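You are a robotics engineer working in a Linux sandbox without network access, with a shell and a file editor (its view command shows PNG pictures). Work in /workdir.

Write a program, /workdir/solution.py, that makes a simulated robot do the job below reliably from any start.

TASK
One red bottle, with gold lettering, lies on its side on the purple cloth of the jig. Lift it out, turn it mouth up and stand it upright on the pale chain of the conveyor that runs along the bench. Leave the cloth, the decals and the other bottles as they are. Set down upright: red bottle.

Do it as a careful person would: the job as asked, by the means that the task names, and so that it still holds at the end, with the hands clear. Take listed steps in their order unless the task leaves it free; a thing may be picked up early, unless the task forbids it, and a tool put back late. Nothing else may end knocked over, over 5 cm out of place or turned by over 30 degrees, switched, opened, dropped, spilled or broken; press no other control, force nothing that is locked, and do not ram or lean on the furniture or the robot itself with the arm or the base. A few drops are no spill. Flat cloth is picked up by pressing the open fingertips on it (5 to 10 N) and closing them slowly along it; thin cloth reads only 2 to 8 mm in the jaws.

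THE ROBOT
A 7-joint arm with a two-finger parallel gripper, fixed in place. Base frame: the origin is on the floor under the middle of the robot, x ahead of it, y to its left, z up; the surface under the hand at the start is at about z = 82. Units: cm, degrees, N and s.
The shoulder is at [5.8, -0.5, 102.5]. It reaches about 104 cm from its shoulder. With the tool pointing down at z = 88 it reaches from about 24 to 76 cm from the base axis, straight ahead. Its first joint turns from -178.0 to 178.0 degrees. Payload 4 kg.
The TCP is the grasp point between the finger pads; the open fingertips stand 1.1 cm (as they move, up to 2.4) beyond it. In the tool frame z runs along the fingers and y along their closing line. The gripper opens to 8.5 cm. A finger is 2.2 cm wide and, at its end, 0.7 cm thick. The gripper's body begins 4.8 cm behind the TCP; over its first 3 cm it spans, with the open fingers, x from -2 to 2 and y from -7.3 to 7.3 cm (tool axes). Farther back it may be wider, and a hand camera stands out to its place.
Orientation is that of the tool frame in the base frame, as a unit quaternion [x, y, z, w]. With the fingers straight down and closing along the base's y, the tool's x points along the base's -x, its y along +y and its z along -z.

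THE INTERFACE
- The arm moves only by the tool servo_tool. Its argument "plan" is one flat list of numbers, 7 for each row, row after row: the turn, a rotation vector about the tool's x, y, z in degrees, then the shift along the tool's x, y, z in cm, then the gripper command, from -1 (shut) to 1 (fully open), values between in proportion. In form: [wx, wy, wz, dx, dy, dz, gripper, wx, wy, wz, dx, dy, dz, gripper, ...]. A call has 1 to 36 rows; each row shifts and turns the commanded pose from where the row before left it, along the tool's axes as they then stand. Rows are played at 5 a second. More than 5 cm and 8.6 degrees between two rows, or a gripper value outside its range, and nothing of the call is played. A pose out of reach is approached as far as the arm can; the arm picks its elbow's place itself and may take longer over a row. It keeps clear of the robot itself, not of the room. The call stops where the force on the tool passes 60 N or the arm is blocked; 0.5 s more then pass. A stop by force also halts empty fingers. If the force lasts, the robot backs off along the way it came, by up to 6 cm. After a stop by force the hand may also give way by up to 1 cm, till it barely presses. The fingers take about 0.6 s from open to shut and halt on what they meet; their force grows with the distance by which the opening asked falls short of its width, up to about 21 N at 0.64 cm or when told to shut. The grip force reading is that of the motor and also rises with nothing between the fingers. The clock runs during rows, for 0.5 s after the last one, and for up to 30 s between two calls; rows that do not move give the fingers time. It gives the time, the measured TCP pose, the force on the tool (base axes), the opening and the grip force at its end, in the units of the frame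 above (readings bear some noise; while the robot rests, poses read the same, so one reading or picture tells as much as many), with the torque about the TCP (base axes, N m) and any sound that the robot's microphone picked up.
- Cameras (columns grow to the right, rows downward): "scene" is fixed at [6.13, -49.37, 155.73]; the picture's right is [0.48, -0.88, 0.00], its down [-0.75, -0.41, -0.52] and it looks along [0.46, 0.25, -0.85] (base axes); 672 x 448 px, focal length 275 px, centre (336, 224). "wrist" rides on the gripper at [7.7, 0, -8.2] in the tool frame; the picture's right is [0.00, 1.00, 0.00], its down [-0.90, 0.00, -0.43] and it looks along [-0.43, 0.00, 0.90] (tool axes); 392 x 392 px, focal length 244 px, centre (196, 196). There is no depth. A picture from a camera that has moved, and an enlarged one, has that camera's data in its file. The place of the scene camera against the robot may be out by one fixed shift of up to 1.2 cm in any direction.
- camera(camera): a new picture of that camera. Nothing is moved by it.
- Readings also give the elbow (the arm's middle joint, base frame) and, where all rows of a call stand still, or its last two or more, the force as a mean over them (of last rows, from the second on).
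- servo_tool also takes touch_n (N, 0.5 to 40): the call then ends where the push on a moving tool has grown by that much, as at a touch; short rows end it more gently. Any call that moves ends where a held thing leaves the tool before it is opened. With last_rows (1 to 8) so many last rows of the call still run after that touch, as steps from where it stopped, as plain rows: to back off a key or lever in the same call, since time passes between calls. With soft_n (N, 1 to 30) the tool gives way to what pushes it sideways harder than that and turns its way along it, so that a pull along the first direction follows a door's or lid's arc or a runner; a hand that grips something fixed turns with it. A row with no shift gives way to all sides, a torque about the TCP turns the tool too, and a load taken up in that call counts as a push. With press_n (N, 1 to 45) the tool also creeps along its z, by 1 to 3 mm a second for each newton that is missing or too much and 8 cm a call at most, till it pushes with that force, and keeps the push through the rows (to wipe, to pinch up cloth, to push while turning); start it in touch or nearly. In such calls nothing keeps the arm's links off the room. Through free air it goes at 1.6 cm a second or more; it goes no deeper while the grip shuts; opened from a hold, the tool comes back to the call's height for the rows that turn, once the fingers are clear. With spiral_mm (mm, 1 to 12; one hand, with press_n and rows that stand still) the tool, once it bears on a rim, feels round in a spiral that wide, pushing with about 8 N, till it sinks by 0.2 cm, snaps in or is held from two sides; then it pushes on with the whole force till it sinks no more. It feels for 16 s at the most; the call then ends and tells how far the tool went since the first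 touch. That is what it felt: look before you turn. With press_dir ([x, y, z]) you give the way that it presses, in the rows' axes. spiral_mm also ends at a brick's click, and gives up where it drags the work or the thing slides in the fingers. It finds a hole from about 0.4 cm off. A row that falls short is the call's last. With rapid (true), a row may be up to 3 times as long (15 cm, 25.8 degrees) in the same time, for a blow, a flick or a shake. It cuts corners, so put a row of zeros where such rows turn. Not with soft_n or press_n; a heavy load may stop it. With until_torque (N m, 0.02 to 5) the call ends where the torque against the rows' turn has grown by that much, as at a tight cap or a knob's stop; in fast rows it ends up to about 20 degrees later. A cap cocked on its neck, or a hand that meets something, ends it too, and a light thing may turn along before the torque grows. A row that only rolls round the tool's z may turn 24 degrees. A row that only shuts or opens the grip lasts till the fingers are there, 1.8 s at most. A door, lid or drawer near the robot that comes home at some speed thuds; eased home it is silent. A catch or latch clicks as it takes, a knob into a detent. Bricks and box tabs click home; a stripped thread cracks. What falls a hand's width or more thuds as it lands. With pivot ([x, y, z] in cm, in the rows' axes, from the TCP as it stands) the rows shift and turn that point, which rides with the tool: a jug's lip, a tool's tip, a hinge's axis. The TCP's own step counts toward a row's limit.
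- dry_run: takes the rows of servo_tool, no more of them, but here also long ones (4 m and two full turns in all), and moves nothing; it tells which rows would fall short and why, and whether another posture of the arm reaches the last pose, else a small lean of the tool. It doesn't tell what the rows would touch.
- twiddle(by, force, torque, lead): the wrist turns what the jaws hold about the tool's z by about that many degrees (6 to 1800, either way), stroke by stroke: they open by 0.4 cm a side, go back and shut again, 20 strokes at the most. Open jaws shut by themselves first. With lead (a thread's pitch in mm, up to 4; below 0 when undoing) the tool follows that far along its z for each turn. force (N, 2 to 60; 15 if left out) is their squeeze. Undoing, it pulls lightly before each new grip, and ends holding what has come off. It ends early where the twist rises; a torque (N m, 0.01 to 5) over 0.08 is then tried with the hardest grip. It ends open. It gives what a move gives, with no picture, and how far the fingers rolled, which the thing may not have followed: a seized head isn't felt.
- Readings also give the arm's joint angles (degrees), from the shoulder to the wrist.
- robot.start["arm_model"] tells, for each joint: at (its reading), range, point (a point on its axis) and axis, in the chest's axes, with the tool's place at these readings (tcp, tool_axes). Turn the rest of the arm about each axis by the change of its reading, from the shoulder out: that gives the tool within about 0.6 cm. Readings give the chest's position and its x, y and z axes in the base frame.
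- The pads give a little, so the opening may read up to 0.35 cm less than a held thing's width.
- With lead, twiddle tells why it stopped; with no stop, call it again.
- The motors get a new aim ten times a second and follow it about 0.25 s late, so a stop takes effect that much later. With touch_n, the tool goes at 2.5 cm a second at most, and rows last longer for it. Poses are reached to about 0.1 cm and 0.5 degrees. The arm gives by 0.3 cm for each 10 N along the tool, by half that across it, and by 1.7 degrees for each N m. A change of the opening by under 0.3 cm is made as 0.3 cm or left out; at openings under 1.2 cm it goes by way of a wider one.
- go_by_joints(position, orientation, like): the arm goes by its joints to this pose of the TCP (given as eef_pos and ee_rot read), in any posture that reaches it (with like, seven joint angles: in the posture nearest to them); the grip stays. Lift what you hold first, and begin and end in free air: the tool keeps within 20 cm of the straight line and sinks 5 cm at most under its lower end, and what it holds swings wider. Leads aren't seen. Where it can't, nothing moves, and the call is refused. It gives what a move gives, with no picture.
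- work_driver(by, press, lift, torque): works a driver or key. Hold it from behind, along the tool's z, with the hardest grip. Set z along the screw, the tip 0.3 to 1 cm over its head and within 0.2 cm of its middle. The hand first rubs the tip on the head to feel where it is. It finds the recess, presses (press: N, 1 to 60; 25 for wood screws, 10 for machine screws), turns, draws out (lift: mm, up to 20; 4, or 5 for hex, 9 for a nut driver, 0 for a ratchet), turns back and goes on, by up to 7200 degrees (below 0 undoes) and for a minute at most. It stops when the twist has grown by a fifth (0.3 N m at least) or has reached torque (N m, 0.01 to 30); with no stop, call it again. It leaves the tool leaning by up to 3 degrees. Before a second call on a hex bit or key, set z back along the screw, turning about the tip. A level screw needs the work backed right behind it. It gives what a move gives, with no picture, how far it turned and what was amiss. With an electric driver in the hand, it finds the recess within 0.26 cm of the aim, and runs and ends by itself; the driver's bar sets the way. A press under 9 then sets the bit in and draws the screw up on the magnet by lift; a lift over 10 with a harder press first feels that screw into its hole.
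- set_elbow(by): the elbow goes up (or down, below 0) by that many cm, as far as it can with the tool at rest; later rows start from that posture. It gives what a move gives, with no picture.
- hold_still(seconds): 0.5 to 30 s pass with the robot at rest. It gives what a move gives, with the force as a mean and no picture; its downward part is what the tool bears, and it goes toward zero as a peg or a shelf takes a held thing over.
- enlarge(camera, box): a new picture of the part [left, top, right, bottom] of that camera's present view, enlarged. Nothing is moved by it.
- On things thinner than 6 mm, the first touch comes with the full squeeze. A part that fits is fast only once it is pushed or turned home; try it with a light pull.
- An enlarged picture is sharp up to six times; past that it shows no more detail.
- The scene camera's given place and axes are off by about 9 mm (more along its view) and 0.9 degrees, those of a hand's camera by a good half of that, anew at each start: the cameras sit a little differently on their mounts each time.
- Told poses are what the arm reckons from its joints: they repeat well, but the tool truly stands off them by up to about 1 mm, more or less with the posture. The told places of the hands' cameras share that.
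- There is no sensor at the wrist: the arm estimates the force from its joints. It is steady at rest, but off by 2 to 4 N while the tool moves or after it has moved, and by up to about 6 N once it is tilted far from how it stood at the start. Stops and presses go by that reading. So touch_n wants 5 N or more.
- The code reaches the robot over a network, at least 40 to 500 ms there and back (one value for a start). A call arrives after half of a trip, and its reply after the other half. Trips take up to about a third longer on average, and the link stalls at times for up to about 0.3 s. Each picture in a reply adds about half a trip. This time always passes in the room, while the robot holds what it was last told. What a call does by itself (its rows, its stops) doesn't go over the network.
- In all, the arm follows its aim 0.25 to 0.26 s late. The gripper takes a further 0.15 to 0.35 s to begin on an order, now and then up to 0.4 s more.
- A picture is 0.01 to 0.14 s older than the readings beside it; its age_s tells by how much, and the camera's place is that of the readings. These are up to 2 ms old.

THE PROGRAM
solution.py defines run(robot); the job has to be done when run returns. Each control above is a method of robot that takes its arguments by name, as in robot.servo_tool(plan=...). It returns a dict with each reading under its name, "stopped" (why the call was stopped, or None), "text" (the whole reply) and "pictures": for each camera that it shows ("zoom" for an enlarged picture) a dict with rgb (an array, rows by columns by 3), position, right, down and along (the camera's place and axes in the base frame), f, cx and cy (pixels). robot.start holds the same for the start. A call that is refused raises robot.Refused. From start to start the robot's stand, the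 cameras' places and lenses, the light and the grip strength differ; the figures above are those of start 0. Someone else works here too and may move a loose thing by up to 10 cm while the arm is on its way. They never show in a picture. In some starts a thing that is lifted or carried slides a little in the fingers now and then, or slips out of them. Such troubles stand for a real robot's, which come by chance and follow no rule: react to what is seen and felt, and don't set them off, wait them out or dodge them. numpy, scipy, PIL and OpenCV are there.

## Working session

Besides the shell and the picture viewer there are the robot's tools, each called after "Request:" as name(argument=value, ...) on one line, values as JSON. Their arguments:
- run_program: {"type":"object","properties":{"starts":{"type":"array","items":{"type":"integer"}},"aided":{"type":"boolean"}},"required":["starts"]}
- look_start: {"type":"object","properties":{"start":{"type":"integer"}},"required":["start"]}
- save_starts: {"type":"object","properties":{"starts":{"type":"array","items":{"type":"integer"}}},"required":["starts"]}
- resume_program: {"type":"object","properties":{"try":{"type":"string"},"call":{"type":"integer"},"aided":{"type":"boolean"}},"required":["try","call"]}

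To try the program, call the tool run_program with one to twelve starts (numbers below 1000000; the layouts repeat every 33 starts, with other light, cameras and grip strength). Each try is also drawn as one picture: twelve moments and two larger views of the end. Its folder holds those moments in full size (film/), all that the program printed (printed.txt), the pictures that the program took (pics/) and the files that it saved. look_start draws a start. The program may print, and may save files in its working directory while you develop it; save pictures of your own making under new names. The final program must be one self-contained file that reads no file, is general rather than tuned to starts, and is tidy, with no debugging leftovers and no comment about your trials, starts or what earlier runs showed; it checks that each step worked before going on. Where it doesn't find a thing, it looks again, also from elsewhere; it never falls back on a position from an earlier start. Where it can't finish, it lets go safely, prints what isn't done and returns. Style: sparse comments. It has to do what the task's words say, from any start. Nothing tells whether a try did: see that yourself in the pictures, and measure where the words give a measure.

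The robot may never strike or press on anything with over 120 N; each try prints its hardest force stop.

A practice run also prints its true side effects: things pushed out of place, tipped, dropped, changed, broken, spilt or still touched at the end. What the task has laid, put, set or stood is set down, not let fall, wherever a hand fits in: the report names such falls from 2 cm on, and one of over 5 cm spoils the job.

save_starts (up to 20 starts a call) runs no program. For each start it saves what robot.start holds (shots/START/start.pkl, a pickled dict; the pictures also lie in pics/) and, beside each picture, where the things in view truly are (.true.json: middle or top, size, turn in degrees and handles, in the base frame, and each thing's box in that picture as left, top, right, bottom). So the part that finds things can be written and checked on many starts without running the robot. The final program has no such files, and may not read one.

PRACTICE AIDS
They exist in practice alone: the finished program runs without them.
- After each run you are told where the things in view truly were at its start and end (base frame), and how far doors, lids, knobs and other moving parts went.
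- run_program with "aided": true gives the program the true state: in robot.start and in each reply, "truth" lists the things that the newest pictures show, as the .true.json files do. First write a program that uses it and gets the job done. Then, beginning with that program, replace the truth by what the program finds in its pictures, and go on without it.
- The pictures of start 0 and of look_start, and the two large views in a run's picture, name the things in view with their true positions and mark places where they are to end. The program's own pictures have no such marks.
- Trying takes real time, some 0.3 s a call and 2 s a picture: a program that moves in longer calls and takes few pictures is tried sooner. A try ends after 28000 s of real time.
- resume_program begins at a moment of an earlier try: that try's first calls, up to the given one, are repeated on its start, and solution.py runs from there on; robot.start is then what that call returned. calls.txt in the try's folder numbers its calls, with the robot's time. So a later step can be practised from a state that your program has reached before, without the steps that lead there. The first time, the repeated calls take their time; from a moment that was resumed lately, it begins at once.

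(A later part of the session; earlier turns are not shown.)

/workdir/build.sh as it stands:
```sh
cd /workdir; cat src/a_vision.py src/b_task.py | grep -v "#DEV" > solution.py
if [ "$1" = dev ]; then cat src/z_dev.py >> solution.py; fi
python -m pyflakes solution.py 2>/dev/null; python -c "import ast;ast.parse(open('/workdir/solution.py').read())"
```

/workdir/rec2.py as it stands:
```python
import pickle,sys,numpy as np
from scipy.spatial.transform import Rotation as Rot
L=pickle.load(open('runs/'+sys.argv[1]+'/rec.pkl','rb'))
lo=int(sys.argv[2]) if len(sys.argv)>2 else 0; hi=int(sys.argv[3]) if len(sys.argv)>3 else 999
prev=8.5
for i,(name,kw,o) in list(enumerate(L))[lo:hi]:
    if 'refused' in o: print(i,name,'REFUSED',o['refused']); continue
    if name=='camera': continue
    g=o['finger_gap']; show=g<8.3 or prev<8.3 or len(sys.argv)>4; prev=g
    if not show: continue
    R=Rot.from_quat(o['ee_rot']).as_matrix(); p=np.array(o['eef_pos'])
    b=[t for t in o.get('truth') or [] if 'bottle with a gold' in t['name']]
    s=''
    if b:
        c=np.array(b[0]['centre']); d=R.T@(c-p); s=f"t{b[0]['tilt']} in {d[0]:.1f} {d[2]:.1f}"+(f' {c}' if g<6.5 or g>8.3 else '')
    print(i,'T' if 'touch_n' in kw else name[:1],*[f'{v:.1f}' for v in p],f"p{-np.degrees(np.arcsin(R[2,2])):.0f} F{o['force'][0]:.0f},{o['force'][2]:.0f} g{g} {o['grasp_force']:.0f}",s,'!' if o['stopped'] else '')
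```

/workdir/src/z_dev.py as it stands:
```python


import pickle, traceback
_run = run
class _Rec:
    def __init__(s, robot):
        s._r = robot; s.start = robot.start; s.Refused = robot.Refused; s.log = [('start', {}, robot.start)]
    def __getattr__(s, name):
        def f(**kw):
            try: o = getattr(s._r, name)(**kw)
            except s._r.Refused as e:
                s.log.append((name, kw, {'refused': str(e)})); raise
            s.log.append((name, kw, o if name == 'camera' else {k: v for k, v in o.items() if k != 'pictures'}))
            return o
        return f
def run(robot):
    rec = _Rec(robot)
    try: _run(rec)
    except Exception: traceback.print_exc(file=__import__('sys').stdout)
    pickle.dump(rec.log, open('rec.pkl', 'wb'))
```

View /workdir/view105.png

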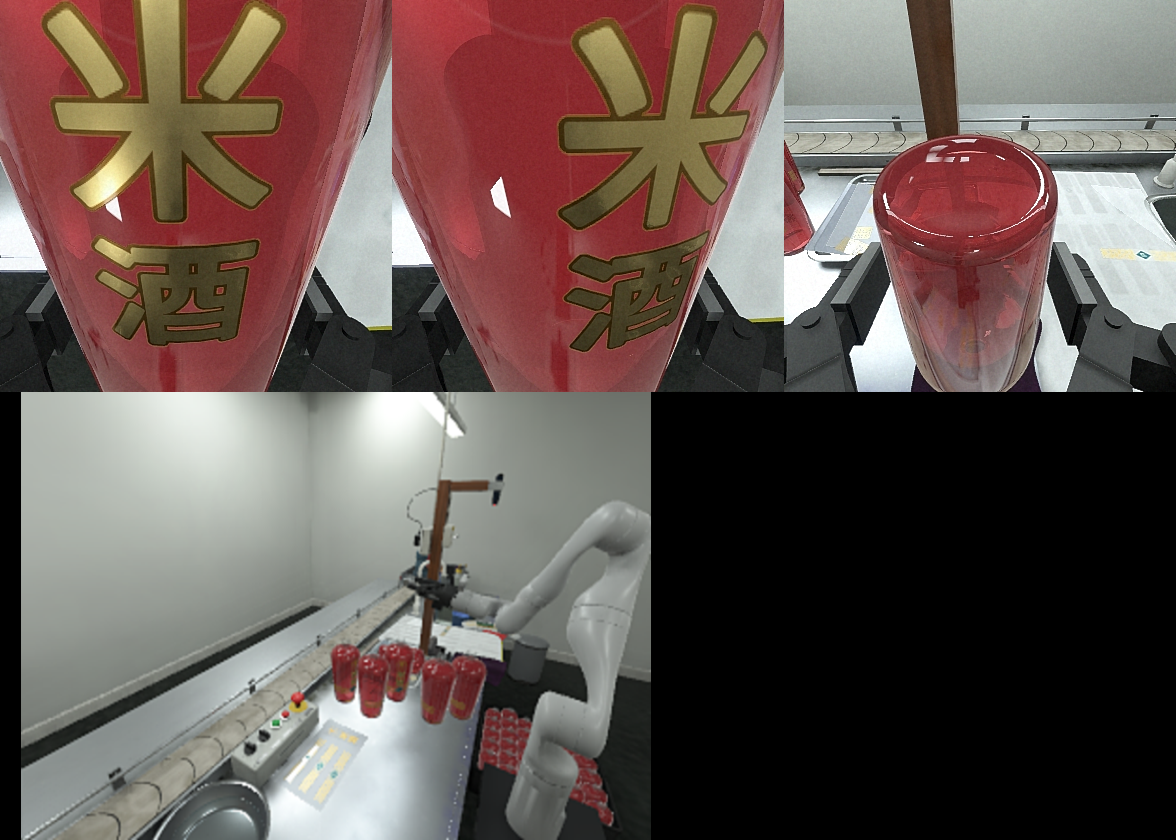

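```bash
cd /workdir && cp solution.py solution_v019.py && cp -r src src_v019 && sh build.sh dev && tail -3 solution.py
```

```text
    try: _run(rec)
    except Exception: traceback.print_exc(file=__import__('sys').stdout)
    pickle.dump(rec.log, open('rec.pkl', 'wb'))
```

Request:
run_program(starts=[105], aided=true)

```text
start 105: the program ran to its end; ended at 106 s after 52 calls; force stops 0; side effects: none; picture: runs/020_start105/film.png
truly, at the start (base frame, cm): red bottle with a gold name middle [30.7, -50.7, 88.5], turned -91.0 degrees; conveyor chain middle [78.5, -16.5, 84.4], turned -90.0 degrees; red bottle with a crooked band middle [45.8, -16.9, 92.4], turned -150.0 degrees; square gold decal middle [43.5, -29.3, 82.7], its own corners [[42.7, -27.2, 82.9], [41.4, -30.1, 82.6], [44.4, -31.4, 82.5], [45.7, -28.5, 82.8]], 100% lying open; square gold decal middle [44.1, -27.4, 82.9], its own corners [[43.1, -25.4, 83.3], [42.1, -28.4, 82.7], [45.2, -29.3, 82.6], [46.1, -26.3, 83.1]], 100% lying open; square gold decal middle [47.3, -29.0, 82.7], its own corners [[45.6, -27.5, 82.9], [45.8, -30.7, 82.6], [49.0, -30.5, 82.6], [48.8, -27.3, 82.9]], 100% lying open; clear film sheet middle [51.4, -27.7, 83.0], its own corners [[42.2, -21.0, 84.2], [42.2, -34.7, 82.5], [60.0, -33.6, 82.5], [61.2, -21.4, 84.1]], 100% lying open; clear film sheet middle [52.2, -30.8, 82.8], its own corners [[43.6, -24.0, 83.6], [42.1, -38.3, 82.5], [61.2, -37.8, 82.5], [61.8, -23.3, 83.7]], 100% lying open; gold name decal middle [53.4, -35.9, 82.5], its own corners [[57.8, -38.6, 82.5], [58.5, -35.1, 82.5], [48.9, -33.1, 82.5], [48.2, -36.6, 82.5]], 100% lying open; steel decal tray middle [52.6, -37.9, 82.9], turned -90.0 degrees; gold name decal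 middle [48.0, -42.9, 82.5], its own corners [[42.9, -41.8, 82.4], [43.4, -45.3, 82.5], [53.1, -44.0, 82.5], [52.6, -40.4, 82.5]], 100% lying open; square gold decal middle [54.0, -29.8, 82.6], its own corners [[52.8, -27.9, 82.8], [52.1, -31.0, 82.6], [55.2, -31.7, 82.5], [55.9, -28.6, 82.7]], 100% lying open; tray liner middle [51.9, -40.6, 82.4], its own corners [[43.0, -31.0, 82.4], [43.0, -49.6, 82.4], [60.5, -50.6, 82.4], [60.9, -31.0, 82.4]], 100% lying open; tray liner middle [51.9, -40.8, 82.4], its own corners [[42.0, -31.0, 82.4], [42.0, -50.0, 82.4], [61.5, -51.0, 82.4], [61.9, -31.0, 82.4]], 100% lying open; tray liner middle [52.5, -40.4, 82.5], its own corners [[43.9, -31.0, 82.5], [43.8, -49.2, 82.5], [61.0, -50.3, 82.4], [61.4, -31.1, 82.4]], 100% lying open; banded red bottle middle [25.3, -19.9, 92.4], turned 88.0 degrees
truly, at the end (base frame, cm): red bottle with a gold name middle [78.8, -33.2, 95.8], turned -81.0 degrees; conveyor chain middle [78.5, -16.5, 84.4], turned -90.0 degrees; laser plug middle [50.6, -47.1, 128.5], turned 90.0 degrees; clear film sheet middle [52.2, -30.8, 82.8], its own corners [[43.6, -24.0, 83.6], [42.1, -38.3, 82.5], [61.2, -37.8, 82.5], [61.8, -23.3, 83.7]], 100% lying open; steel decal tray middle [52.6, -37.9, 82.9], turned -90.0 degrees; clear film sheet middle [51.4, -27.7, 83.0], its own corners [[42.2, -21.0, 84.2], [42.2, -34.7, 82.5], [60.0, -33.6, 82.5], [61.2, -21.4, 84.1]], 100% lying open; red bottle with a crooked band middle [45.8, -16.9, 92.4], turned -150.0 degrees; tray liner middle [52.5, -40.4, 82.5], its own corners [[43.9, -31.0, 82.5], [43.8, -49.2, 82.5], [61.0, -50.3, 82.4], [61.4, -31.1, 82.4]], 100% lying open; tray liner middle [51.9, -40.8, 82.4], its own corners [[42.0, -31.0, 82.4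], [42.0, -50.0, 82.4], [61.5, -51.0, 82.4], [61.9, -31.0, 82.4]], 100% lying open; banded red bottle middle [60.5, -7.0, 92.4], turned -110.0 degrees; laser cord middle [52.4, -44.9, 139.8]; banded red bottle middle [50.0, -5.5, 92.4], turned -80.0 degrees; banded red bottle middle [32.5, -13.3, 92.4], turned 82.0 degrees; banded red bottle middle [25.3, -19.9, 92.4], turned 88.0 degrees
truly, parts that move: emergency stop slides from 0 (shut) to 9 (open) mm: 0 at the start, 0 to 0 on the way, 0 at the end
Done: the red bottle stands upright on the chain.
```

```bash
cd /workdir && for d in runs/0{06,08,11,14,15,19,20}_*; do echo "$d: $(tr '\n' '|' < $d/printed.txt | cut -c1-200)"; done; python rec2.py 020_start105
```

```text
runs/006_start0: q [109.5, -87.6, 113.8, 84.1, 24.7, -31.2, 52.9] {'name': 'red bottle with a gold name', 'centre': [79.3, -40.7, 96.0], 'size': [9.7, 9.7, 20.8], 'yaw': -104.0, 'tilt': 4, 'foot_top_z': [85.3, 106.8]}
runs/006_start1: lost 1|
runs/006_start2: q [103.0, -84.6, 118.5, 85.4, 38.4, -29.4, 37.3] {'name': 'red bottle with a gold name', 'centre': [76.3, -46.3, 96.2], 'size': [9.7, 9.7, 20.8], 'yaw': -99.0, 'tilt': 22, 'foot_top_z': [84.5, 107.8]}
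runs/006_start3: q [109.4, -88.2, 112.8, 84.4, 22.8, -31.4, 55.5] {'name': 'red bottle with a gold name', 'centre': [79.3, -40.7, 96.1], 'size': [9.7, 9.7, 20.8], 'yaw': -105.0, 'tilt': 4, 'foot_top_z': [85.3, 106.8]}
runs/006_start4: q [99.3, -95.0, 103.7, 77.2, 38.3, -15.6, 51.5] {'name': 'red bottle with a gold name', 'centre': [73.9, -50.6, 95.9], 'size': [9.7, 9.7, 20.8], 'yaw': -105.0, 'tilt': 2, 'foot_top_z': [85.3, 106.5]}|
runs/006_start5: lost 1|
runs/008_start1: Not done: the red bottle is not standing on the chain, because it found no way there; nothing moved.|
runs/008_start2: Not done: the red bottle is not standing on the chain, because it found no way there; nothing moved.|
runs/008_start5: Not done: the red bottle is not standing on the chain, because it found no way there; nothing moved.|
runs/011_start1: Starting over: the bottle slipped out of the fingers.|Not done: the red bottle is not standing on the chain, because the bottle would not come upright.|
runs/011_start16: Done: the red bottle stands upright on the chain.|
runs/011_start5: Not done: the red bottle is not standing on the chain, because the bottle would not come upright.|
runs/014_start1: Done: the red bottle stands upright on the chain.|
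runs/014_start16: Done: the red bottle stands upright on the chain.|
runs/014_start5: Not done: the red bottle is not standing on the chain, because the bottle did not meet the chain where it should.|
runs/015_start10: Starting over: the bottle slipped out of the fingers.|Starting over: the bottle slipped out of the fingers.|Done: the red bottle stands upright on the chain.|
runs/015_start11: Done: the red bottle stands upright on the chain.|
runs/015_start12: Done: the red bottle stands upright on the chain.|
runs/015_start13: Starting over: the bottle slipped out of the fingers.|Starting over: the bottle would not come upright.|Done: the red bottle stands upright on the chain.|
runs/015_start14: Done: the red bottle stands upright on the chain.|
runs/015_start6: Starting over: the bottle would not come upright.|Starting over: the bottle has turned too far in the fingers.|Done: the red bottle stands upright on the chain.|
runs/015_start7: Done: the red bottle stands upright on the chain.|
runs/015_start8: Done: the red bottle stands upright on the chain.|
runs/019_start101: Done: the red bottle stands upright on the chain.|
runs/019_start102: Done: the red bottle stands upright on the chain.|
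runs/019_start103: Done: the red bottle stands upright on the chain.|
runs/019_start104: Done: the red bottle stands upright on the chain.|
runs/019_start105: Starting over: the bottle slipped out of the fingers.|Starting over: the bottle slipped out of the fingers.|Not done: the red bottle is not standing on the chain, because the jig's post, which the arm
runs/019_start106: Done: the red bottle stands upright on the chain.|
runs/019_start107: Done: the red bottle stands upright on the chain.|
runs/019_start108: Done: the red bottle stands upright on the chain.|
runs/019_start109: Done: the red bottle stands upright on the chain.|
runs/019_start110: Done: the red bottle stands upright on the chain.|
runs/020_start105: Done: the red bottle stands upright on the chain.|
29 s 24.4 -50.6 87.5 p86 F-2,2 g7.84 45 t90 in 6.5 -0.5 
30 s 23.6 -50.5 92.4 p86 F0,-7 g7.84 44 t93 in 6.4 -0.3 
31 s 20.5 -50.5 99.1 p55 F1,-7 g7.84 45 t61 in 6.4 -0.2 
32 s 21.9 -50.6 109.3 p15 F-0,-8 g7.8 42 t23 in 6.7 0.1 
34 s 26.3 -33.2 116.3 p-12 F-1,-6 g7.72 41 t3 in 6.8 -0.0 
35 s 78.5 -33.1 116.5 p-12 F1,-6 g7.72 40 t4 in 6.8 -0.0 
36 s 78.5 -33.1 116.4 p-12 F1,-6 g7.72 40 t4 in 6.7 -0.0 
37 s 80.0 -33.2 94.0 p0 F-0,-7 g7.68 38 t6 in 7.0 -0.3 
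39 s 80.2 -33.2 91.7 p6 F1,-5 g7.68 37 t12 in 7.0 -0.2 
40 T 80.2 -33.3 89.2 p6 F-2,-4 g7.68 38 t12 in 7.0 -0.2 !
42 s 79.8 -33.3 89.2 p6 F-2,1 g7.68 37 t12 in 7.0 -0.2 
44 s 79.5 -33.3 88.7 p7 F0,2 g7.68 37 t1 in 7.1 -1.5 
46 s 79.4 -33.2 88.7 p7 F-0,-1 g7.68 37 t1 in 7.0 -1.6 
48 s 79.4 -33.2 88.7 p7 F0,-1 g8.5 0 t0 in 7.0 -1.5 [ 78.8 -33.2  95.8] 
```

```bash
cd /workdir && python -c "
from PIL import Image
d='runs/019_start105/'
ims=[Image.open(d+'pics/%03d_wrist.png'%i).convert('RGB') for i in (7,11,27,29,101,104)]
W=Image.new('RGB',(392*3,392*2),'black')
for k,i in enumerate(ims): W.paste(i,(392*(k%3),392*(k//3)))
W.save('view105b.png')
"; cat t_track.py
```

```text
import sys,pickle,time
exec(open('src/a_vision.py').read())
np.set_printoptions(precision=2,suppress=True,linewidth=170)
def load(run):
    L=pickle.load(open(f'runs/{run}/rec.pkl','rb')); out=[]; last=L[0][2]; g=None
    for i,(name,kw,o) in enumerate(L):
        if 'eef_pos' in o and name!='camera': last=o
        if name=='camera' and kw['camera']=='wrist':
            pic=o['pictures']['wrist']
            if g is None: g=white_gain([pic,L[0][2]['pictures']['wrist']])
            v=View(pic,g,(np.array(last['eef_pos']),Rotation.from_quat(last['ee_rot']).as_matrix())); v.i=i; v.gap=last['finger_gap']
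            t=[t for t in (o.get('truth') or []) if 'bottle with a gold' in t['name']]; v.truth=t[0] if t else None
            out.append(v)
    off,sc=camera_offset(out[:4],out[0].gap)
    for v in out: v.remount(off)
    return out,off,sc
if __name__=='__main__':
  for run in sys.argv[1:]:
    V,off,sc=load(run); print(run,off,round(sc,2))
    for k,v in enumerate(V[4:],4):
        p,R=v.hand
        if abs(R[2,2])>0.99 and p[2]>94:
            c=np.array(v.truth['centre']) if v.truth else p+8.6*R[:,0]-9*UP
            b=find_lying([V[k-1]],c,16); b=fit_bottle([V[k-1],v],b,slack=(3,3,3,5)); L=Lettering(v,b)
            print(' fit',v.i,b.base+10.4*b.axis-c,b.axis,round(support([V[k-1],v],b),2))
        elif v.gap<8.4 or p[2]<89 and abs(R[2,2])>0.99:
            t=time.time(); b=L.find(v)
            if b is None: print('  ',v.i,'None',L.last[0]); continue
            c=b.base+10.4*b.axis
            print('  ',v.i,'tilt',round(angle(b.axis,UP),1),v.truth and v.truth['tilt'],v.truth and c-v.truth['centre'],L.last[0],np.array([p[4] for p in L.last[1]]),round(time.time()-t,1))
```

View /workdir/view105b.png

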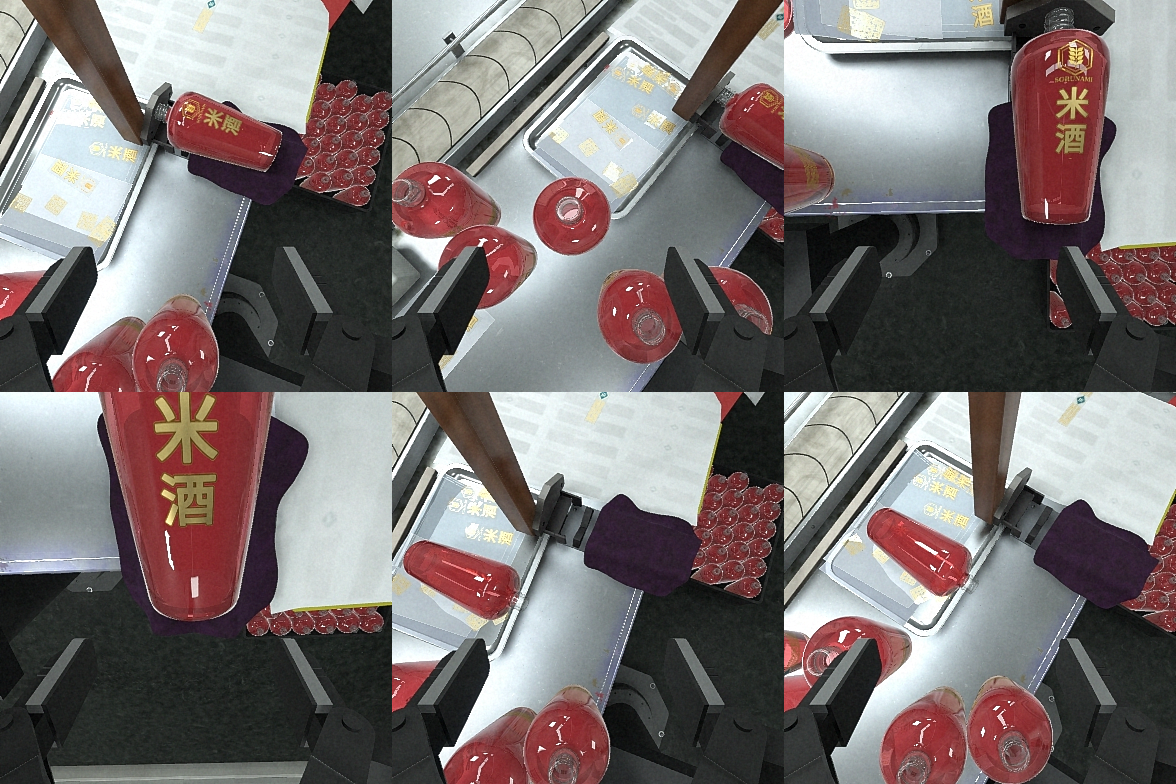

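```bash
cd /workdir && cat > solution.py <<'EOF'
def run(robot):
    s = robot.start
    print({k: s[k] for k in ('t', 'eef_pos', 'finger_gap', 'grasp_force', 'force', 'wrist_torque')}, s.get('stopped'))
    r = robot.camera(camera='wrist')
    print([t for t in r.get('truth') or [] if 'bottle with a gold' in t['name']])
EOF
```

```text
(no output)
```

Request:
resume_program(try="019_start105", call=64, aided=true)

```text
start 105: the program ran to its end; ended at 127 s after 1 calls; force stops 0; side effects: work bottle is still touched; picture: runs/021_start105/film.png
truly, at the start (base frame, cm): red bottle with a gold name middle [30.7, -50.7, 88.5], turned -91.0 degrees; conveyor chain middle [78.5, -16.5, 84.4], turned -90.0 degrees; red bottle with a crooked band middle [45.8, -16.9, 92.4], turned -150.0 degrees; square gold decal middle [43.5, -29.3, 82.7], its own corners [[42.7, -27.2, 82.9], [41.4, -30.1, 82.6], [44.4, -31.4, 82.5], [45.7, -28.5, 82.8]], 100% lying open; square gold decal middle [44.1, -27.4, 82.9], its own corners [[43.1, -25.4, 83.3], [42.1, -28.4, 82.7], [45.2, -29.3, 82.6], [46.1, -26.3, 83.1]], 100% lying open; square gold decal middle [47.3, -29.0, 82.7], its own corners [[45.6, -27.5, 82.9], [45.8, -30.7, 82.6], [49.0, -30.5, 82.6], [48.8, -27.3, 82.9]], 100% lying open; clear film sheet middle [51.4, -27.7, 83.0], its own corners [[42.2, -21.0, 84.2], [42.2, -34.7, 82.5], [60.0, -33.6, 82.5], [61.2, -21.4, 84.1]], 100% lying open; clear film sheet middle [52.2, -30.8, 82.8], its own corners [[43.6, -24.0, 83.6], [42.1, -38.3, 82.5], [61.2, -37.8, 82.5], [61.8, -23.3, 83.7]], 100% lying open; gold name decal middle [53.4, -35.9, 82.5], its own corners [[57.8, -38.6, 82.5], [58.5, -35.1, 82.5], [48.9, -33.1, 82.5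], [48.2, -36.6, 82.5]], 100% lying open; steel decal tray middle [52.6, -37.9, 82.9], turned -90.0 degrees; gold name decal middle [48.0, -42.9, 82.5], its own corners [[42.9, -41.8, 82.4], [43.4, -45.3, 82.5], [53.1, -44.0, 82.5], [52.6, -40.4, 82.5]], 100% lying open; square gold decal middle [54.0, -29.8, 82.6], its own corners [[52.8, -27.9, 82.8], [52.1, -31.0, 82.6], [55.2, -31.7, 82.5], [55.9, -28.6, 82.7]], 100% lying open; tray liner middle [51.9, -40.6, 82.4], its own corners [[43.0, -31.0, 82.4], [43.0, -49.6, 82.4], [60.5, -50.6, 82.4], [60.9, -31.0, 82.4]], 100% lying open; tray liner middle [51.9, -40.8, 82.4], its own corners [[42.0, -31.0, 82.4], [42.0, -50.0, 82.4], [61.5, -51.0, 82.4], [61.9, -31.0, 82.4]], 100% lying open; tray liner middle [52.5, -40.4, 82.5], its own corners [[43.9, -31.0, 82.5], [43.8, -49.2, 82.5], [61.0, -50.3, 82.4], [61.4, -31.1, 82.4]], 100% lying open; banded red bottle middle [25.3, -19.9, 92.4], turned 88.0 degrees
truly, at the end (base frame, cm): red bottle with a gold name middle [24.6, -50.4, 93.8], turned -113.0 degrees; conveyor chain middle [78.5, -16.5, 84.4], turned -90.0 degrees; purple cloth middle [23.6, -51.2, 84.2], its own corners [[16.1, -44.0, 80.9], [14.9, -58.0, 81.8], [31.0, -59.6, 82.6], [32.6, -44.3, 82.9]], 84% lying open; yellow backing board middle [25.5, -71.6, 82.3], turned -90.0 degrees; banded red bottle middle [25.3, -19.9, 92.4], turned 88.0 degrees; gold name decal middle [48.0, -42.9, 82.5], its own corners [[42.9, -41.8, 82.4], [43.4, -45.3, 82.5], [53.1, -44.0, 82.5], [52.6, -40.4, 82.5]], 100% lying open; square gold decal middle [43.5, -29.3, 82.7], its own corners [[42.7, -27.2, 82.9], [41.4, -30.1, 82.6], [44.4, -31.4, 82.5], [45.7, -28.5, 82.8]], 100% lying open; spare release sheet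 middle [41.7, -72.8, 82.2], its own corners [[15.2, -60.5, 82.3], [19.0, -88.7, 82.3], [66.9, -90.9, 82.0], [68.9, -53.6, 82.0]], 100% lying open; used release sheet middle [41.5, -73.4, 82.2], its own corners [[14.3, -59.1, 82.0], [19.6, -89.9, 82.3], [66.9, -92.1, 82.0], [69.0, -54.9, 82.0]], 100% lying open; gold name decal middle [52.4, -50.9, 82.6], its own corners [[57.2, -53.0, 82.8], [57.4, -49.4, 82.6], [47.6, -48.8, 82.5], [47.4, -52.4, 82.7]], 100% lying open; square gold decal middle [44.1, -27.4, 82.9], its own corners [[43.1, -25.4, 83.3], [42.1, -28.4, 82.7], [45.2, -29.3, 82.6], [46.1, -26.3, 83.1]], 100% lying open; tray liner middle [51.9, -40.8, 82.4], its own corners [[42.0, -31.0, 82.4], [42.0, -50.0, 82.4], [61.5, -51.0, 82.4], [61.9, -31.0, 82.4]], 100% lying open; tray liner middle [51.9, -40.6, 82.4], its own corners [[43.0, -31.0, 82.4], [43.0, -49.6, 82.4], [60.5, -50.6, 82.4], [60.9, -31.0, 82.4]], 100% lying open; tray liner middle [52.5, -40.4, 82.5], its own corners [[43.9, -31.0, 82.5], [43.8, -49.2, 82.5], [61.0, -50.3, 82.4], [61.4, -31.1, 82.4]], 100% lying open; square gold decal middle [47.3, -29.0, 82.7], its own corners [[45.6, -27.5, 82.9], [45.8, -30.7, 82.6], [49.0, -30.5, 82.6], [48.8, -27.3, 82.9]], 100% lying open; red backing board middle [21.2, -85.1, 82.1], turned -90.0 degrees
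{'t': 126.9, 'eef_pos': [20.11, -50.47, 99.2], 'finger_gap': 7.76, 'grasp_force': 40.8, 'force': [1.2, -1.0, -5.2], 'wrist_torque': [-0.1, 0.3, -0.12]} None
[{'name': 'red bottle with a gold name', 'centre': [24.6, -50.4, 93.8], 'size': [9.7, 9.7, 20.8], 'yaw': -113.0, 'tilt': 149, 'foot_top_z': [81.5, 106.1]}]
```

Request:
resume_program(try="019_start105", call=63, aided=true)

```text
start 105: the program ran to its end; ended at 125 s after 1 calls; force stops 0; side effects: work bottle is still touched; picture: runs/022_start105/film.png
truly, at the start (base frame, cm): red bottle with a gold name middle [30.7, -50.7, 88.5], turned -91.0 degrees; conveyor chain middle [78.5, -16.5, 84.4], turned -90.0 degrees; red bottle with a crooked band middle [45.8, -16.9, 92.4], turned -150.0 degrees; square gold decal middle [43.5, -29.3, 82.7], its own corners [[42.7, -27.2, 82.9], [41.4, -30.1, 82.6], [44.4, -31.4, 82.5], [45.7, -28.5, 82.8]], 100% lying open; square gold decal middle [44.1, -27.4, 82.9], its own corners [[43.1, -25.4, 83.3], [42.1, -28.4, 82.7], [45.2, -29.3, 82.6], [46.1, -26.3, 83.1]], 100% lying open; square gold decal middle [47.3, -29.0, 82.7], its own corners [[45.6, -27.5, 82.9], [45.8, -30.7, 82.6], [49.0, -30.5, 82.6], [48.8, -27.3, 82.9]], 100% lying open; clear film sheet middle [51.4, -27.7, 83.0], its own corners [[42.2, -21.0, 84.2], [42.2, -34.7, 82.5], [60.0, -33.6, 82.5], [61.2, -21.4, 84.1]], 100% lying open; clear film sheet middle [52.2, -30.8, 82.8], its own corners [[43.6, -24.0, 83.6], [42.1, -38.3, 82.5], [61.2, -37.8, 82.5], [61.8, -23.3, 83.7]], 100% lying open; gold name decal middle [53.4, -35.9, 82.5], its own corners [[57.8, -38.6, 82.5], [58.5, -35.1, 82.5], [48.9, -33.1, 82.5], [48.2, -36.6, 82.5]], 100% lying open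; steel decal tray middle [52.6, -37.9, 82.9], turned -90.0 degrees; gold name decal middle [48.0, -42.9, 82.5], its own corners [[42.9, -41.8, 82.4], [43.4, -45.3, 82.5], [53.1, -44.0, 82.5], [52.6, -40.4, 82.5]], 100% lying open; square gold decal middle [54.0, -29.8, 82.6], its own corners [[52.8, -27.9, 82.8], [52.1, -31.0, 82.6], [55.2, -31.7, 82.5], [55.9, -28.6, 82.7]], 100% lying open; tray liner middle [51.9, -40.6, 82.4], its own corners [[43.0, -31.0, 82.4], [43.0, -49.6, 82.4], [60.5, -50.6, 82.4], [60.9, -31.0, 82.4]], 100% lying open; tray liner middle [51.9, -40.8, 82.4], its own corners [[42.0, -31.0, 82.4], [42.0, -50.0, 82.4], [61.5, -51.0, 82.4], [61.9, -31.0, 82.4]], 100% lying open; tray liner middle [52.5, -40.4, 82.5], its own corners [[43.9, -31.0, 82.5], [43.8, -49.2, 82.5], [61.0, -50.3, 82.4], [61.4, -31.1, 82.4]], 100% lying open; banded red bottle middle [25.3, -19.9, 92.4], turned 88.0 degrees
truly, at the end (base frame, cm): red bottle with a gold name middle [29.6, -50.6, 89.9], turned -98.0 degrees; conveyor chain middle [78.5, -16.5, 84.4], turned -90.0 degrees; purple cloth middle [24.3, -51.1, 84.2], its own corners [[16.8, -43.4, 81.4], [15.4, -57.8, 82.1], [31.4, -59.8, 82.6], [33.4, -44.0, 83.2]], 85% lying open; yellow backing board middle [25.5, -71.6, 82.3], turned -90.0 degrees; banded red bottle middle [25.3, -19.9, 92.4], turned 88.0 degrees; used release sheet middle [41.5, -73.4, 82.2], its own corners [[14.3, -59.1, 82.2], [19.6, -89.9, 82.3], [66.9, -92.1, 82.0], [69.0, -54.9, 82.0]], 100% lying open; tray liner middle [51.9, -40.8, 82.4], its own corners [[42.0, -31.0, 82.4], [42.0, -50.0, 82.4], [61.5, -51.0, 82.4], [61.9, -31.0, 82.4]], 100% lying open; tray liner middle [52.5, -40.4, 82.5], its own corners [[43.9, -31.0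, 82.5], [43.8, -49.2, 82.5], [61.0, -50.3, 82.4], [61.4, -31.1, 82.4]], 100% lying open; steel decal tray middle [52.6, -37.9, 82.9], turned -90.0 degrees; clear film sheet middle [52.2, -30.8, 82.8], its own corners [[43.6, -24.0, 83.6], [42.1, -38.3, 82.5], [61.2, -37.8, 82.5], [61.8, -23.3, 83.7]], 100% lying open; red backing board middle [21.2, -85.1, 82.1], turned -90.0 degrees; gold band decal middle [41.5, -80.9, 82.2], its own corners [[40.8, -73.3, 82.2], [39.6, -88.3, 82.4], [42.2, -88.5, 82.2], [43.4, -73.5, 82.1]], 100% lying open; clear film sheet middle [51.4, -27.7, 83.0], its own corners [[42.2, -21.0, 84.2], [42.2, -34.7, 82.5], [60.0, -33.6, 82.5], [61.2, -21.4, 84.1]], 100% lying open; banded red bottle middle [32.5, -13.3, 92.4], turned 82.0 degrees; red bottle with a crooked band middle [45.8, -16.9, 92.4], turned -150.0 degrees
{'t': 124.4, 'eef_pos': [23.41, -50.47, 92.52], 'finger_gap': 7.88, 'grasp_force': 44.7, 'force': [0.9, -1.0, -6.8], 'wrist_torque': [0.07, 0.26, -0.05]} None
[{'name': 'red bottle with a gold name', 'centre': [29.6, -50.6, 89.9], 'size': [9.7, 9.7, 20.8], 'yaw': -98.0, 'tilt': 108, 'foot_top_z': [80.6, 99.1]}]
```

```bash
cd /workdir && ls runs/021_start105/pics runs/022_start105/pics; for r in 011_start1 015_start10 015_start13 015_start6; do echo $r; python rec2.py $r | cut -c1-90 | head -40; done
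```

```text
runs/021_start105/pics:
084_wrist.json
084_wrist.png

runs/022_start105/pics:
083_wrist.json
083_wrist.png
011_start1
29 s 19.6 -60.7 87.6 p89 F-0,1 g7.92 24 t89 in 6.1 -0.8 
30 s 18.5 -60.7 93.6 p89 F-2,9 g4.92 24 t89 in 5.9 5.1 [ 24.6 -60.8  88.6] !
31 s 18.6 -60.7 93.8 p88 F-0,-1 g8.51 0 t89 in 6.2 5.3 [ 24.9 -60.8  88.6] 
45 s 18.7 -60.6 87.6 p89 F-2,2 g7.88 24 t89 in 6.2 -0.9 
46 s 17.7 -60.7 92.6 p89 F-0,-5 g7.85 24 t97 in 6.1 0.1 
47 s 14.8 -60.5 99.1 p55 F-0,-7 g7.85 23 t64 in 6.2 0.0 
48 s 16.3 -60.6 109.3 p15 F-0,-6 g7.85 23 t27 in 6.1 0.5 
49 s 20.9 -42.4 110.3 p5 F-1,-5 g7.85 23 t17 in 6.2 0.5 
50 s 73.3 -42.9 110.0 p5 F-2,-5 g7.92 24 t20 in 5.9 0.8 
51 s 73.3 -42.9 110.2 p5 F-0,-4 g7.92 23 t20 in 5.9 0.9 
52 s 73.2 -42.9 98.0 p5 F-2,-5 g7.92 24 t20 in 5.9 0.9 
54 s 75.7 -43.0 93.4 p5 F-1,-3 g7.92 23 t20 in 5.9 0.8 
56 T 75.7 -43.0 90.4 p5 F-1,-2 g7.92 24 t20 in 5.9 0.9 !
58 s 74.0 -43.0 90.4 p4 F-1,5 g7.92 24 t19 in 5.9 0.9 
60 s 72.3 -43.0 90.4 p6 F-2,4 g7.92 24 t21 in 5.9 0.9 
62 s 70.3 -42.9 90.4 p5 F-1,4 g7.92 24 t20 in 5.9 0.8 
64 s 68.5 -42.9 90.4 p5 F-1,4 g7.92 24 t20 in 5.9 0.9 
66 s 66.7 -42.9 90.3 p5 F-2,4 g7.92 24 t19 in 5.9 0.8 
67 s 15.8 -60.5 105.2 p32 F-1,-5 g8.04 24 t55 in 5.0 1.8 
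68 s 17.7 -60.6 92.6 p88 F-1,-6 g8.0 24 t113 in 5.2 2.0 
69 T 17.7 -60.6 88.9 p89 F-0,-1 g8.0 24 t90 in 5.4 0.2 !
70 s 17.7 -60.6 88.9 p89 F0,1 g8.51 0 t89 in 5.4 0.3 [ 23.1 -60.7  88.7] 
015_start10
29 s 19.5 -60.7 87.5 p88 F0,3 g7.92 33 t89 in 6.2 -0.8 
30 s 18.4 -60.7 94.4 p88 F-2,19 g2.64 28 t89 in 6.5 6.1 [ 25.1 -60.7  88.5] !
31 s 18.4 -60.9 94.7 p88 F0,1 g8.52 0 t90 in 6.5 6.5 [ 25.1 -60.7  88.5] 
62 s 19.0 -60.7 87.6 p88 F0,1 g7.92 32 t90 in 6.2 -0.7 
63 s 17.9 -60.8 92.6 p89 F-1,-0 g6.84 0 t89 in 6.4 4.2 !
64 s 15.0 -60.7 99.1 p55 F0,-1 g0.0 24 t89 in 1.8 14.1 [ 24.6 -60.8  88.6] 
65 s 14.9 -60.6 99.1 p55 F1,-0 g8.52 0 t89 in 1.9 14.1 [ 24.6 -60.8  88.6] 
96 s 18.3 -60.7 87.6 p88 F1,0 g7.84 33 t89 in 6.4 -0.7 
97 s 17.3 -60.7 92.6 p88 F0,-6 g7.84 33 t94 in 6.3 -0.4 
98 s 14.2 -60.7 99.1 p55 F1,-6 g7.84 32 t61 in 6.3 -0.3 
99 s 15.8 -60.6 109.2 p15 F0,-6 g7.84 32 t21 in 6.3 -0.2 
100 s 20.5 -43.3 110.3 p5 F1,-6 g7.8 32 t15 in 6.3 0.5 
101 s 72.9 -43.8 110.3 p5 F2,-5 g7.8 32 t16 in 6.3 0.4 
102 s 73.0 -43.8 110.3 p5 F2,-5 g7.8 32 t15 in 6.3 0.4 
103 s 73.2 -43.8 98.1 p5 F0,-5 g7.8 31 t19 in 6.3 1.0 
105 s 75.0 -43.7 93.2 p5 F0,-6 g7.8 32 t19 in 6.4 1.0 
107 T 75.1 -43.8 90.0 p5 F0,-1 g7.8 31 t19 in 6.3 1.0 !
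108 s 74.8 -43.8 90.0 p5 F0,4 g7.8 32 t19 in 6.3 0.9 
110 s 74.5 -43.7 90.0 p6 F1,7 g7.8 31 t20 in 6.3 1.0 
112 s 74.3 -43.7 90.0 p6 F-0,10 g7.8 31 t20 in 6.3 1.0 
114 s 73.8 -43.8 89.2 p7 F1,5 g7.76 30 t0 in 6.6 -1.0 
116 s 73.8 -43.8 89.2 p7 F1,0 g7.76 30 t0 in 6.6 -1.0 
118 s 73.8 -43.8 89.1 p7 F1,0 g8.52 0 t0 in 6.7 -0.9 [ 73.7 -43.6  95.8] 
015_start13
29 s 19.5 -55.7 87.6 p89 F2,-2 g7.88 37 t89 in 6.2 -0.8 
30 s 18.4 -55.6 93.3 p89 F1,7 g5.6 38 t89 in 5.6 4.8 [ 24.1 -55.7  88.6] !
31 s 18.4 -55.6 93.4 p89 F2,-0 g8.5 0 t89 in 5.6 4.7 [ 24.1 -55.7  88.7] 
62 s 18.0 -55.6 87.7 p89 F-0,2 g7.84 38 t89 in 6.1 -0.8 
63 s 17.0 -55.6 92.7 p90 F1,-8 g7.84 37 t96 in 6.2 -0.3 
64 s 14.0 -55.5 99.3 p55 F4,-10 g7.84 38 t61 in 6.1 -0.3 
65 s 15.4 -55.7 109.3 p15 F3,-11 g7.84 36 t26 in 6.2 0.3 
66 s 20.0 -38.1 110.3 p5 F4,-10 g7.84 37 t16 in 6.2 0.3 
67 s 73.7 -38.3 110.2 p5 F2,-9 g7.77 35 t31 in 6.3 2.5 
68 s 73.7 -38.4 110.3 p5 F3,-9 g7.77 35 t31 in 6.3 2.5 
69 s 73.6 -38.1 97.5 p5 F4,-10 g7.77 34 t31 in 6.3 2.4 
71 s 75.9 -38.1 92.5 p5 F2,-11 g7.77 35 t31 in 6.3 2.5 
73 T 75.6 -38.2 89.9 p5 F-1,-6 g7.77 35 t31 in 6.3 2.5 !
74 s 75.5 -38.1 89.8 p6 F2,-6 g7.77 35 t32 in 6.3 2.5 
76 s 75.2 -38.1 89.8 p6 F4,2 g7.77 35 t31 in 6.3 2.5 
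78 s 75.0 -38.1 89.8 p6 F5,6 g7.77 34 t32 in 6.3 2.4 
80 s 74.7 -38.1 89.8 p6 F4,9 g7.77 35 t32 in 6.3 2.4 
82 s 74.4 -38.2 89.8 p7 F3,11 g7.77 35 t32 in 6.4 2.4 
84 s 74.2 -38.2 89.8 p7 F2,14 g7.77 35 t33 in 6.3 2.5 
86 s 73.9 -38.2 89.8 p7 F4,18 g7.77 35 t33 in 6.3 2.5 
88 s 74.0 -38.1 89.8 p7 F3,-4 g7.77 35 t33 in 6.3 2.5 
90 s 73.6 -38.2 110.2 p5 F3,-9 g7.77 34 t35 in 6.2 3.0 
91 s 20.0 -38.2 110.0 p5 F4,-10 g7.63 37 t46 in 6.1 4.2 
92 s 15.4 -55.7 109.3 p15 F1,-10 g7.63 38 t55 in 6.1 4.3 
93 s 13.9 -55.4 99.4 p55 F3,-7 g7.59 37 t99 in 6.0 4.6 
94 s 17.0 -55.6 92.9 p89 F-0,-1 g7.56 36 t113 in 7.3 2.7 
95 T 16.9 -55.6 88.5 p89 F2,-3 g7.53 34 t90 in 8.2 0.0 !
96 s 16.9 -55.5 88.5 p89 F2,-2 g8.5 0 t89 in 8.1 0.0 [ 25.  -55.7  88.6] 
127 s 18.9 -55.6 87.7 p90 F2,1 g7.84 38 t89 in 6.2 -0.9 
128 s 17.8 -55.5 92.7 p90 F0,-6 g7.84 37 t97 in 6.2 -0.1 
129 s 14.8 -55.4 99.1 p55 F0,-10 g7.84 37 t62 in 6.2 -0.1 
130 s 16.4 -55.6 109.3 p15 F3,-11 g7.84 37 t22 in 6.1 -0.2 
131 s 20.8 -38.1 110.3 p6 F4,-12 g7.84 37 t13 in 6.2 -0.2 
132 s 73.3 -38.1 110.5 p5 F2,-12 g7.84 37 t12 in 6.2 -0.2 
133 s 73.4 -38.1 110.5 p5 F2,-12 g7.84 38 t12 in 6.2 -0.2 
134 s 73.5 -38.0 97.5 p5 F3,-8 g7.84 38 t12 in 6.1 -0.2 
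136 s 75.0 -38.1 92.7 p5 F2,-11 g7.77 35 t16 in 6.5 0.4 
138 T 75.3 -38.1 89.8 p6 F3,-6 g7.77 35 t16 in 6.5 0.4 !
139 s 75.0 -38.1 89.8 p5 F4,-1 g7.77 35 t16 in 6.5 0.4 
141 s 74.7 -38.2 89.7 p5 F3,1 g7.77 35 t12 in 6.6 -0.1 
015_start6
29 s 24.6 -50.7 87.6 p89 F1,3 g7.92 39 t89 in 6.2 -0.8 
30 s 23.6 -50.6 92.6 p90 F-0,-7 g7.92 38 t96 in 6.2 -0.2 
31 s 20.5 -50.7 99.0 p55 F2,-5 g7.89 37 t65 in 6.3 0.3 
32 s 22.0 -50.7 109.3 p15 F1,-4 g7.89 37 t25 in 6.4 0.2 
33 s 26.5 -33.2 110.4 p5 F1,-3 g7.89 37 t15 in 6.3 0.3 
34 s 78.3 -32.6 110.6 p5 F1,-6 g7.77 34 t19 in 6.6 0.8 
35 s 78.4 -32.6 110.6 p5 F0,-5 g7.77 34 t19 in 6.6 0.8 
36 s 78.3 -32.8 97.3 p5 F0,-4 g7.71 32 t23 in 6.7 1.4 
38 s 80.5 -32.7 92.1 p5 F1,-5 g7.71 32 t23 in 6.7 1.5 
40 T 80.6 -32.7 89.7 p6 F2,-2 g7.71 32 t29 in 6.6 2.2 !
41 s 80.4 -32.7 89.7 p6 F4,1 g7.71 32 t30 in 6.6 2.2 
43 s 80.0 -32.7 89.5 p6 F2,4 g7.71 31 t30 in 6.7 2.3 
45 s 79.7 -32.8 89.5 p6 F1,8 g7.71 32 t30 in 6.6 2.2 
47 s 79.4 -32.8 89.5 p6 F2,11 g7.71 32 t30 in 6.7 2.2 
49 s 79.2 -32.8 89.5 p7 F1,15 g7.71 31 t31 in 6.7 2.2 
51 s 79.0 -32.8 89.5 p8 F1,18 g7.71 31 t31 in 6.6 2.2 
53 s 78.6 -32.8 89.4 p8 F1,21 g7.68 31 t32 in 6.7 2.2 
55 s 78.5 -32.8 89.4 p7 F1,2 g7.68 39 t32 in 6.7 2.3 
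57 s 78.3 -32.6 110.6 p5 F0,-5 g7.63 36 t37 in 6.6 3.2 
58 s 26.6 -33.4 110.3 p5 F2,-6 g7.63 36 t38 in 6.6 3.3 
59 s 22.0 -50.7 109.3 p15 F-0,-6 g7.63 36 t47 in 6.6 3.3 
60 s 20.6 -50.8 99.0 p55 F-0,-5 g7.63 36 t87 in 6.6 3.2 
61 s 23.1 -50.7 93.1 p89 F-7,2 g7.63 37 t117 in 6.8 2.8 
62 T 23.2 -50.8 93.0 p88 F0,-4 g7.63 37 t117 in 6.8 2.8 !
63 s 23.2 -50.7 93.0 p89 F-1,-1 g8.53 0 t89 in 5.2 4.4 [ 28.5 -50.7  88.7] 
94 s 22.3 -50.7 87.8 p89 F-2,2 g7.89 39 t89 in 6.3 -0.8 
95 s 21.3 -50.7 92.7 p88 F-1,-6 g7.83 38 t95 in 6.2 -0.3 
96 s 18.4 -50.6 99.2 p55 F-1,-6 g7.83 38 t62 in 6.3 -0.3 
97 s 19.8 -50.5 109.3 p15 F1,-4 g8.09 38 t54 in 3.8 3.8 
98 s 24.1 -33.7 110.3 p5 F-2,-4 g8.03 37 t48 in 3.7 4.3 
99 s 78.3 -32.9 109.8 p5 F1,-4 g8.03 36 t49 in 3.7 4.3 
100 s 78.3 -32.9 110.2 p5 F1,-4 g8.03 36 t49 in 3.6 4.2 
101 s 78.3 -33.3 97.3 p5 F1,-4 g8.03 36 t48 in 3.7 4.3 
103 s 78.3 -33.0 110.3 p5 F0,-4 g7.95 34 t52 in 3.8 4.8 
104 s 24.2 -33.6 110.1 p5 F1,-4 g7.92 32 t55 in 3.6 5.0 
105 s 19.7 -50.5 109.3 p15 F0,-4 g7.92 38 t71 in 3.3 5.5 
106 s 18.4 -50.6 99.2 p55 F1,-5 g7.92 39 t111 in 3.4 5.5 
107 s 21.2 -50.6 92.8 p88 F-1,-4 g7.83 37 t104 in 6.0 3.1 
108 T 21.3 -50.6 90.4 p88 F-0,-2 g7.83 36 t90 in 6.3 1.9 !
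109 s 21.2 -50.6 90.4 p89 F0,-2 g8.53 0 t90 in 6.4 1.8 [ 27.7 -50.7  88.8] 
```

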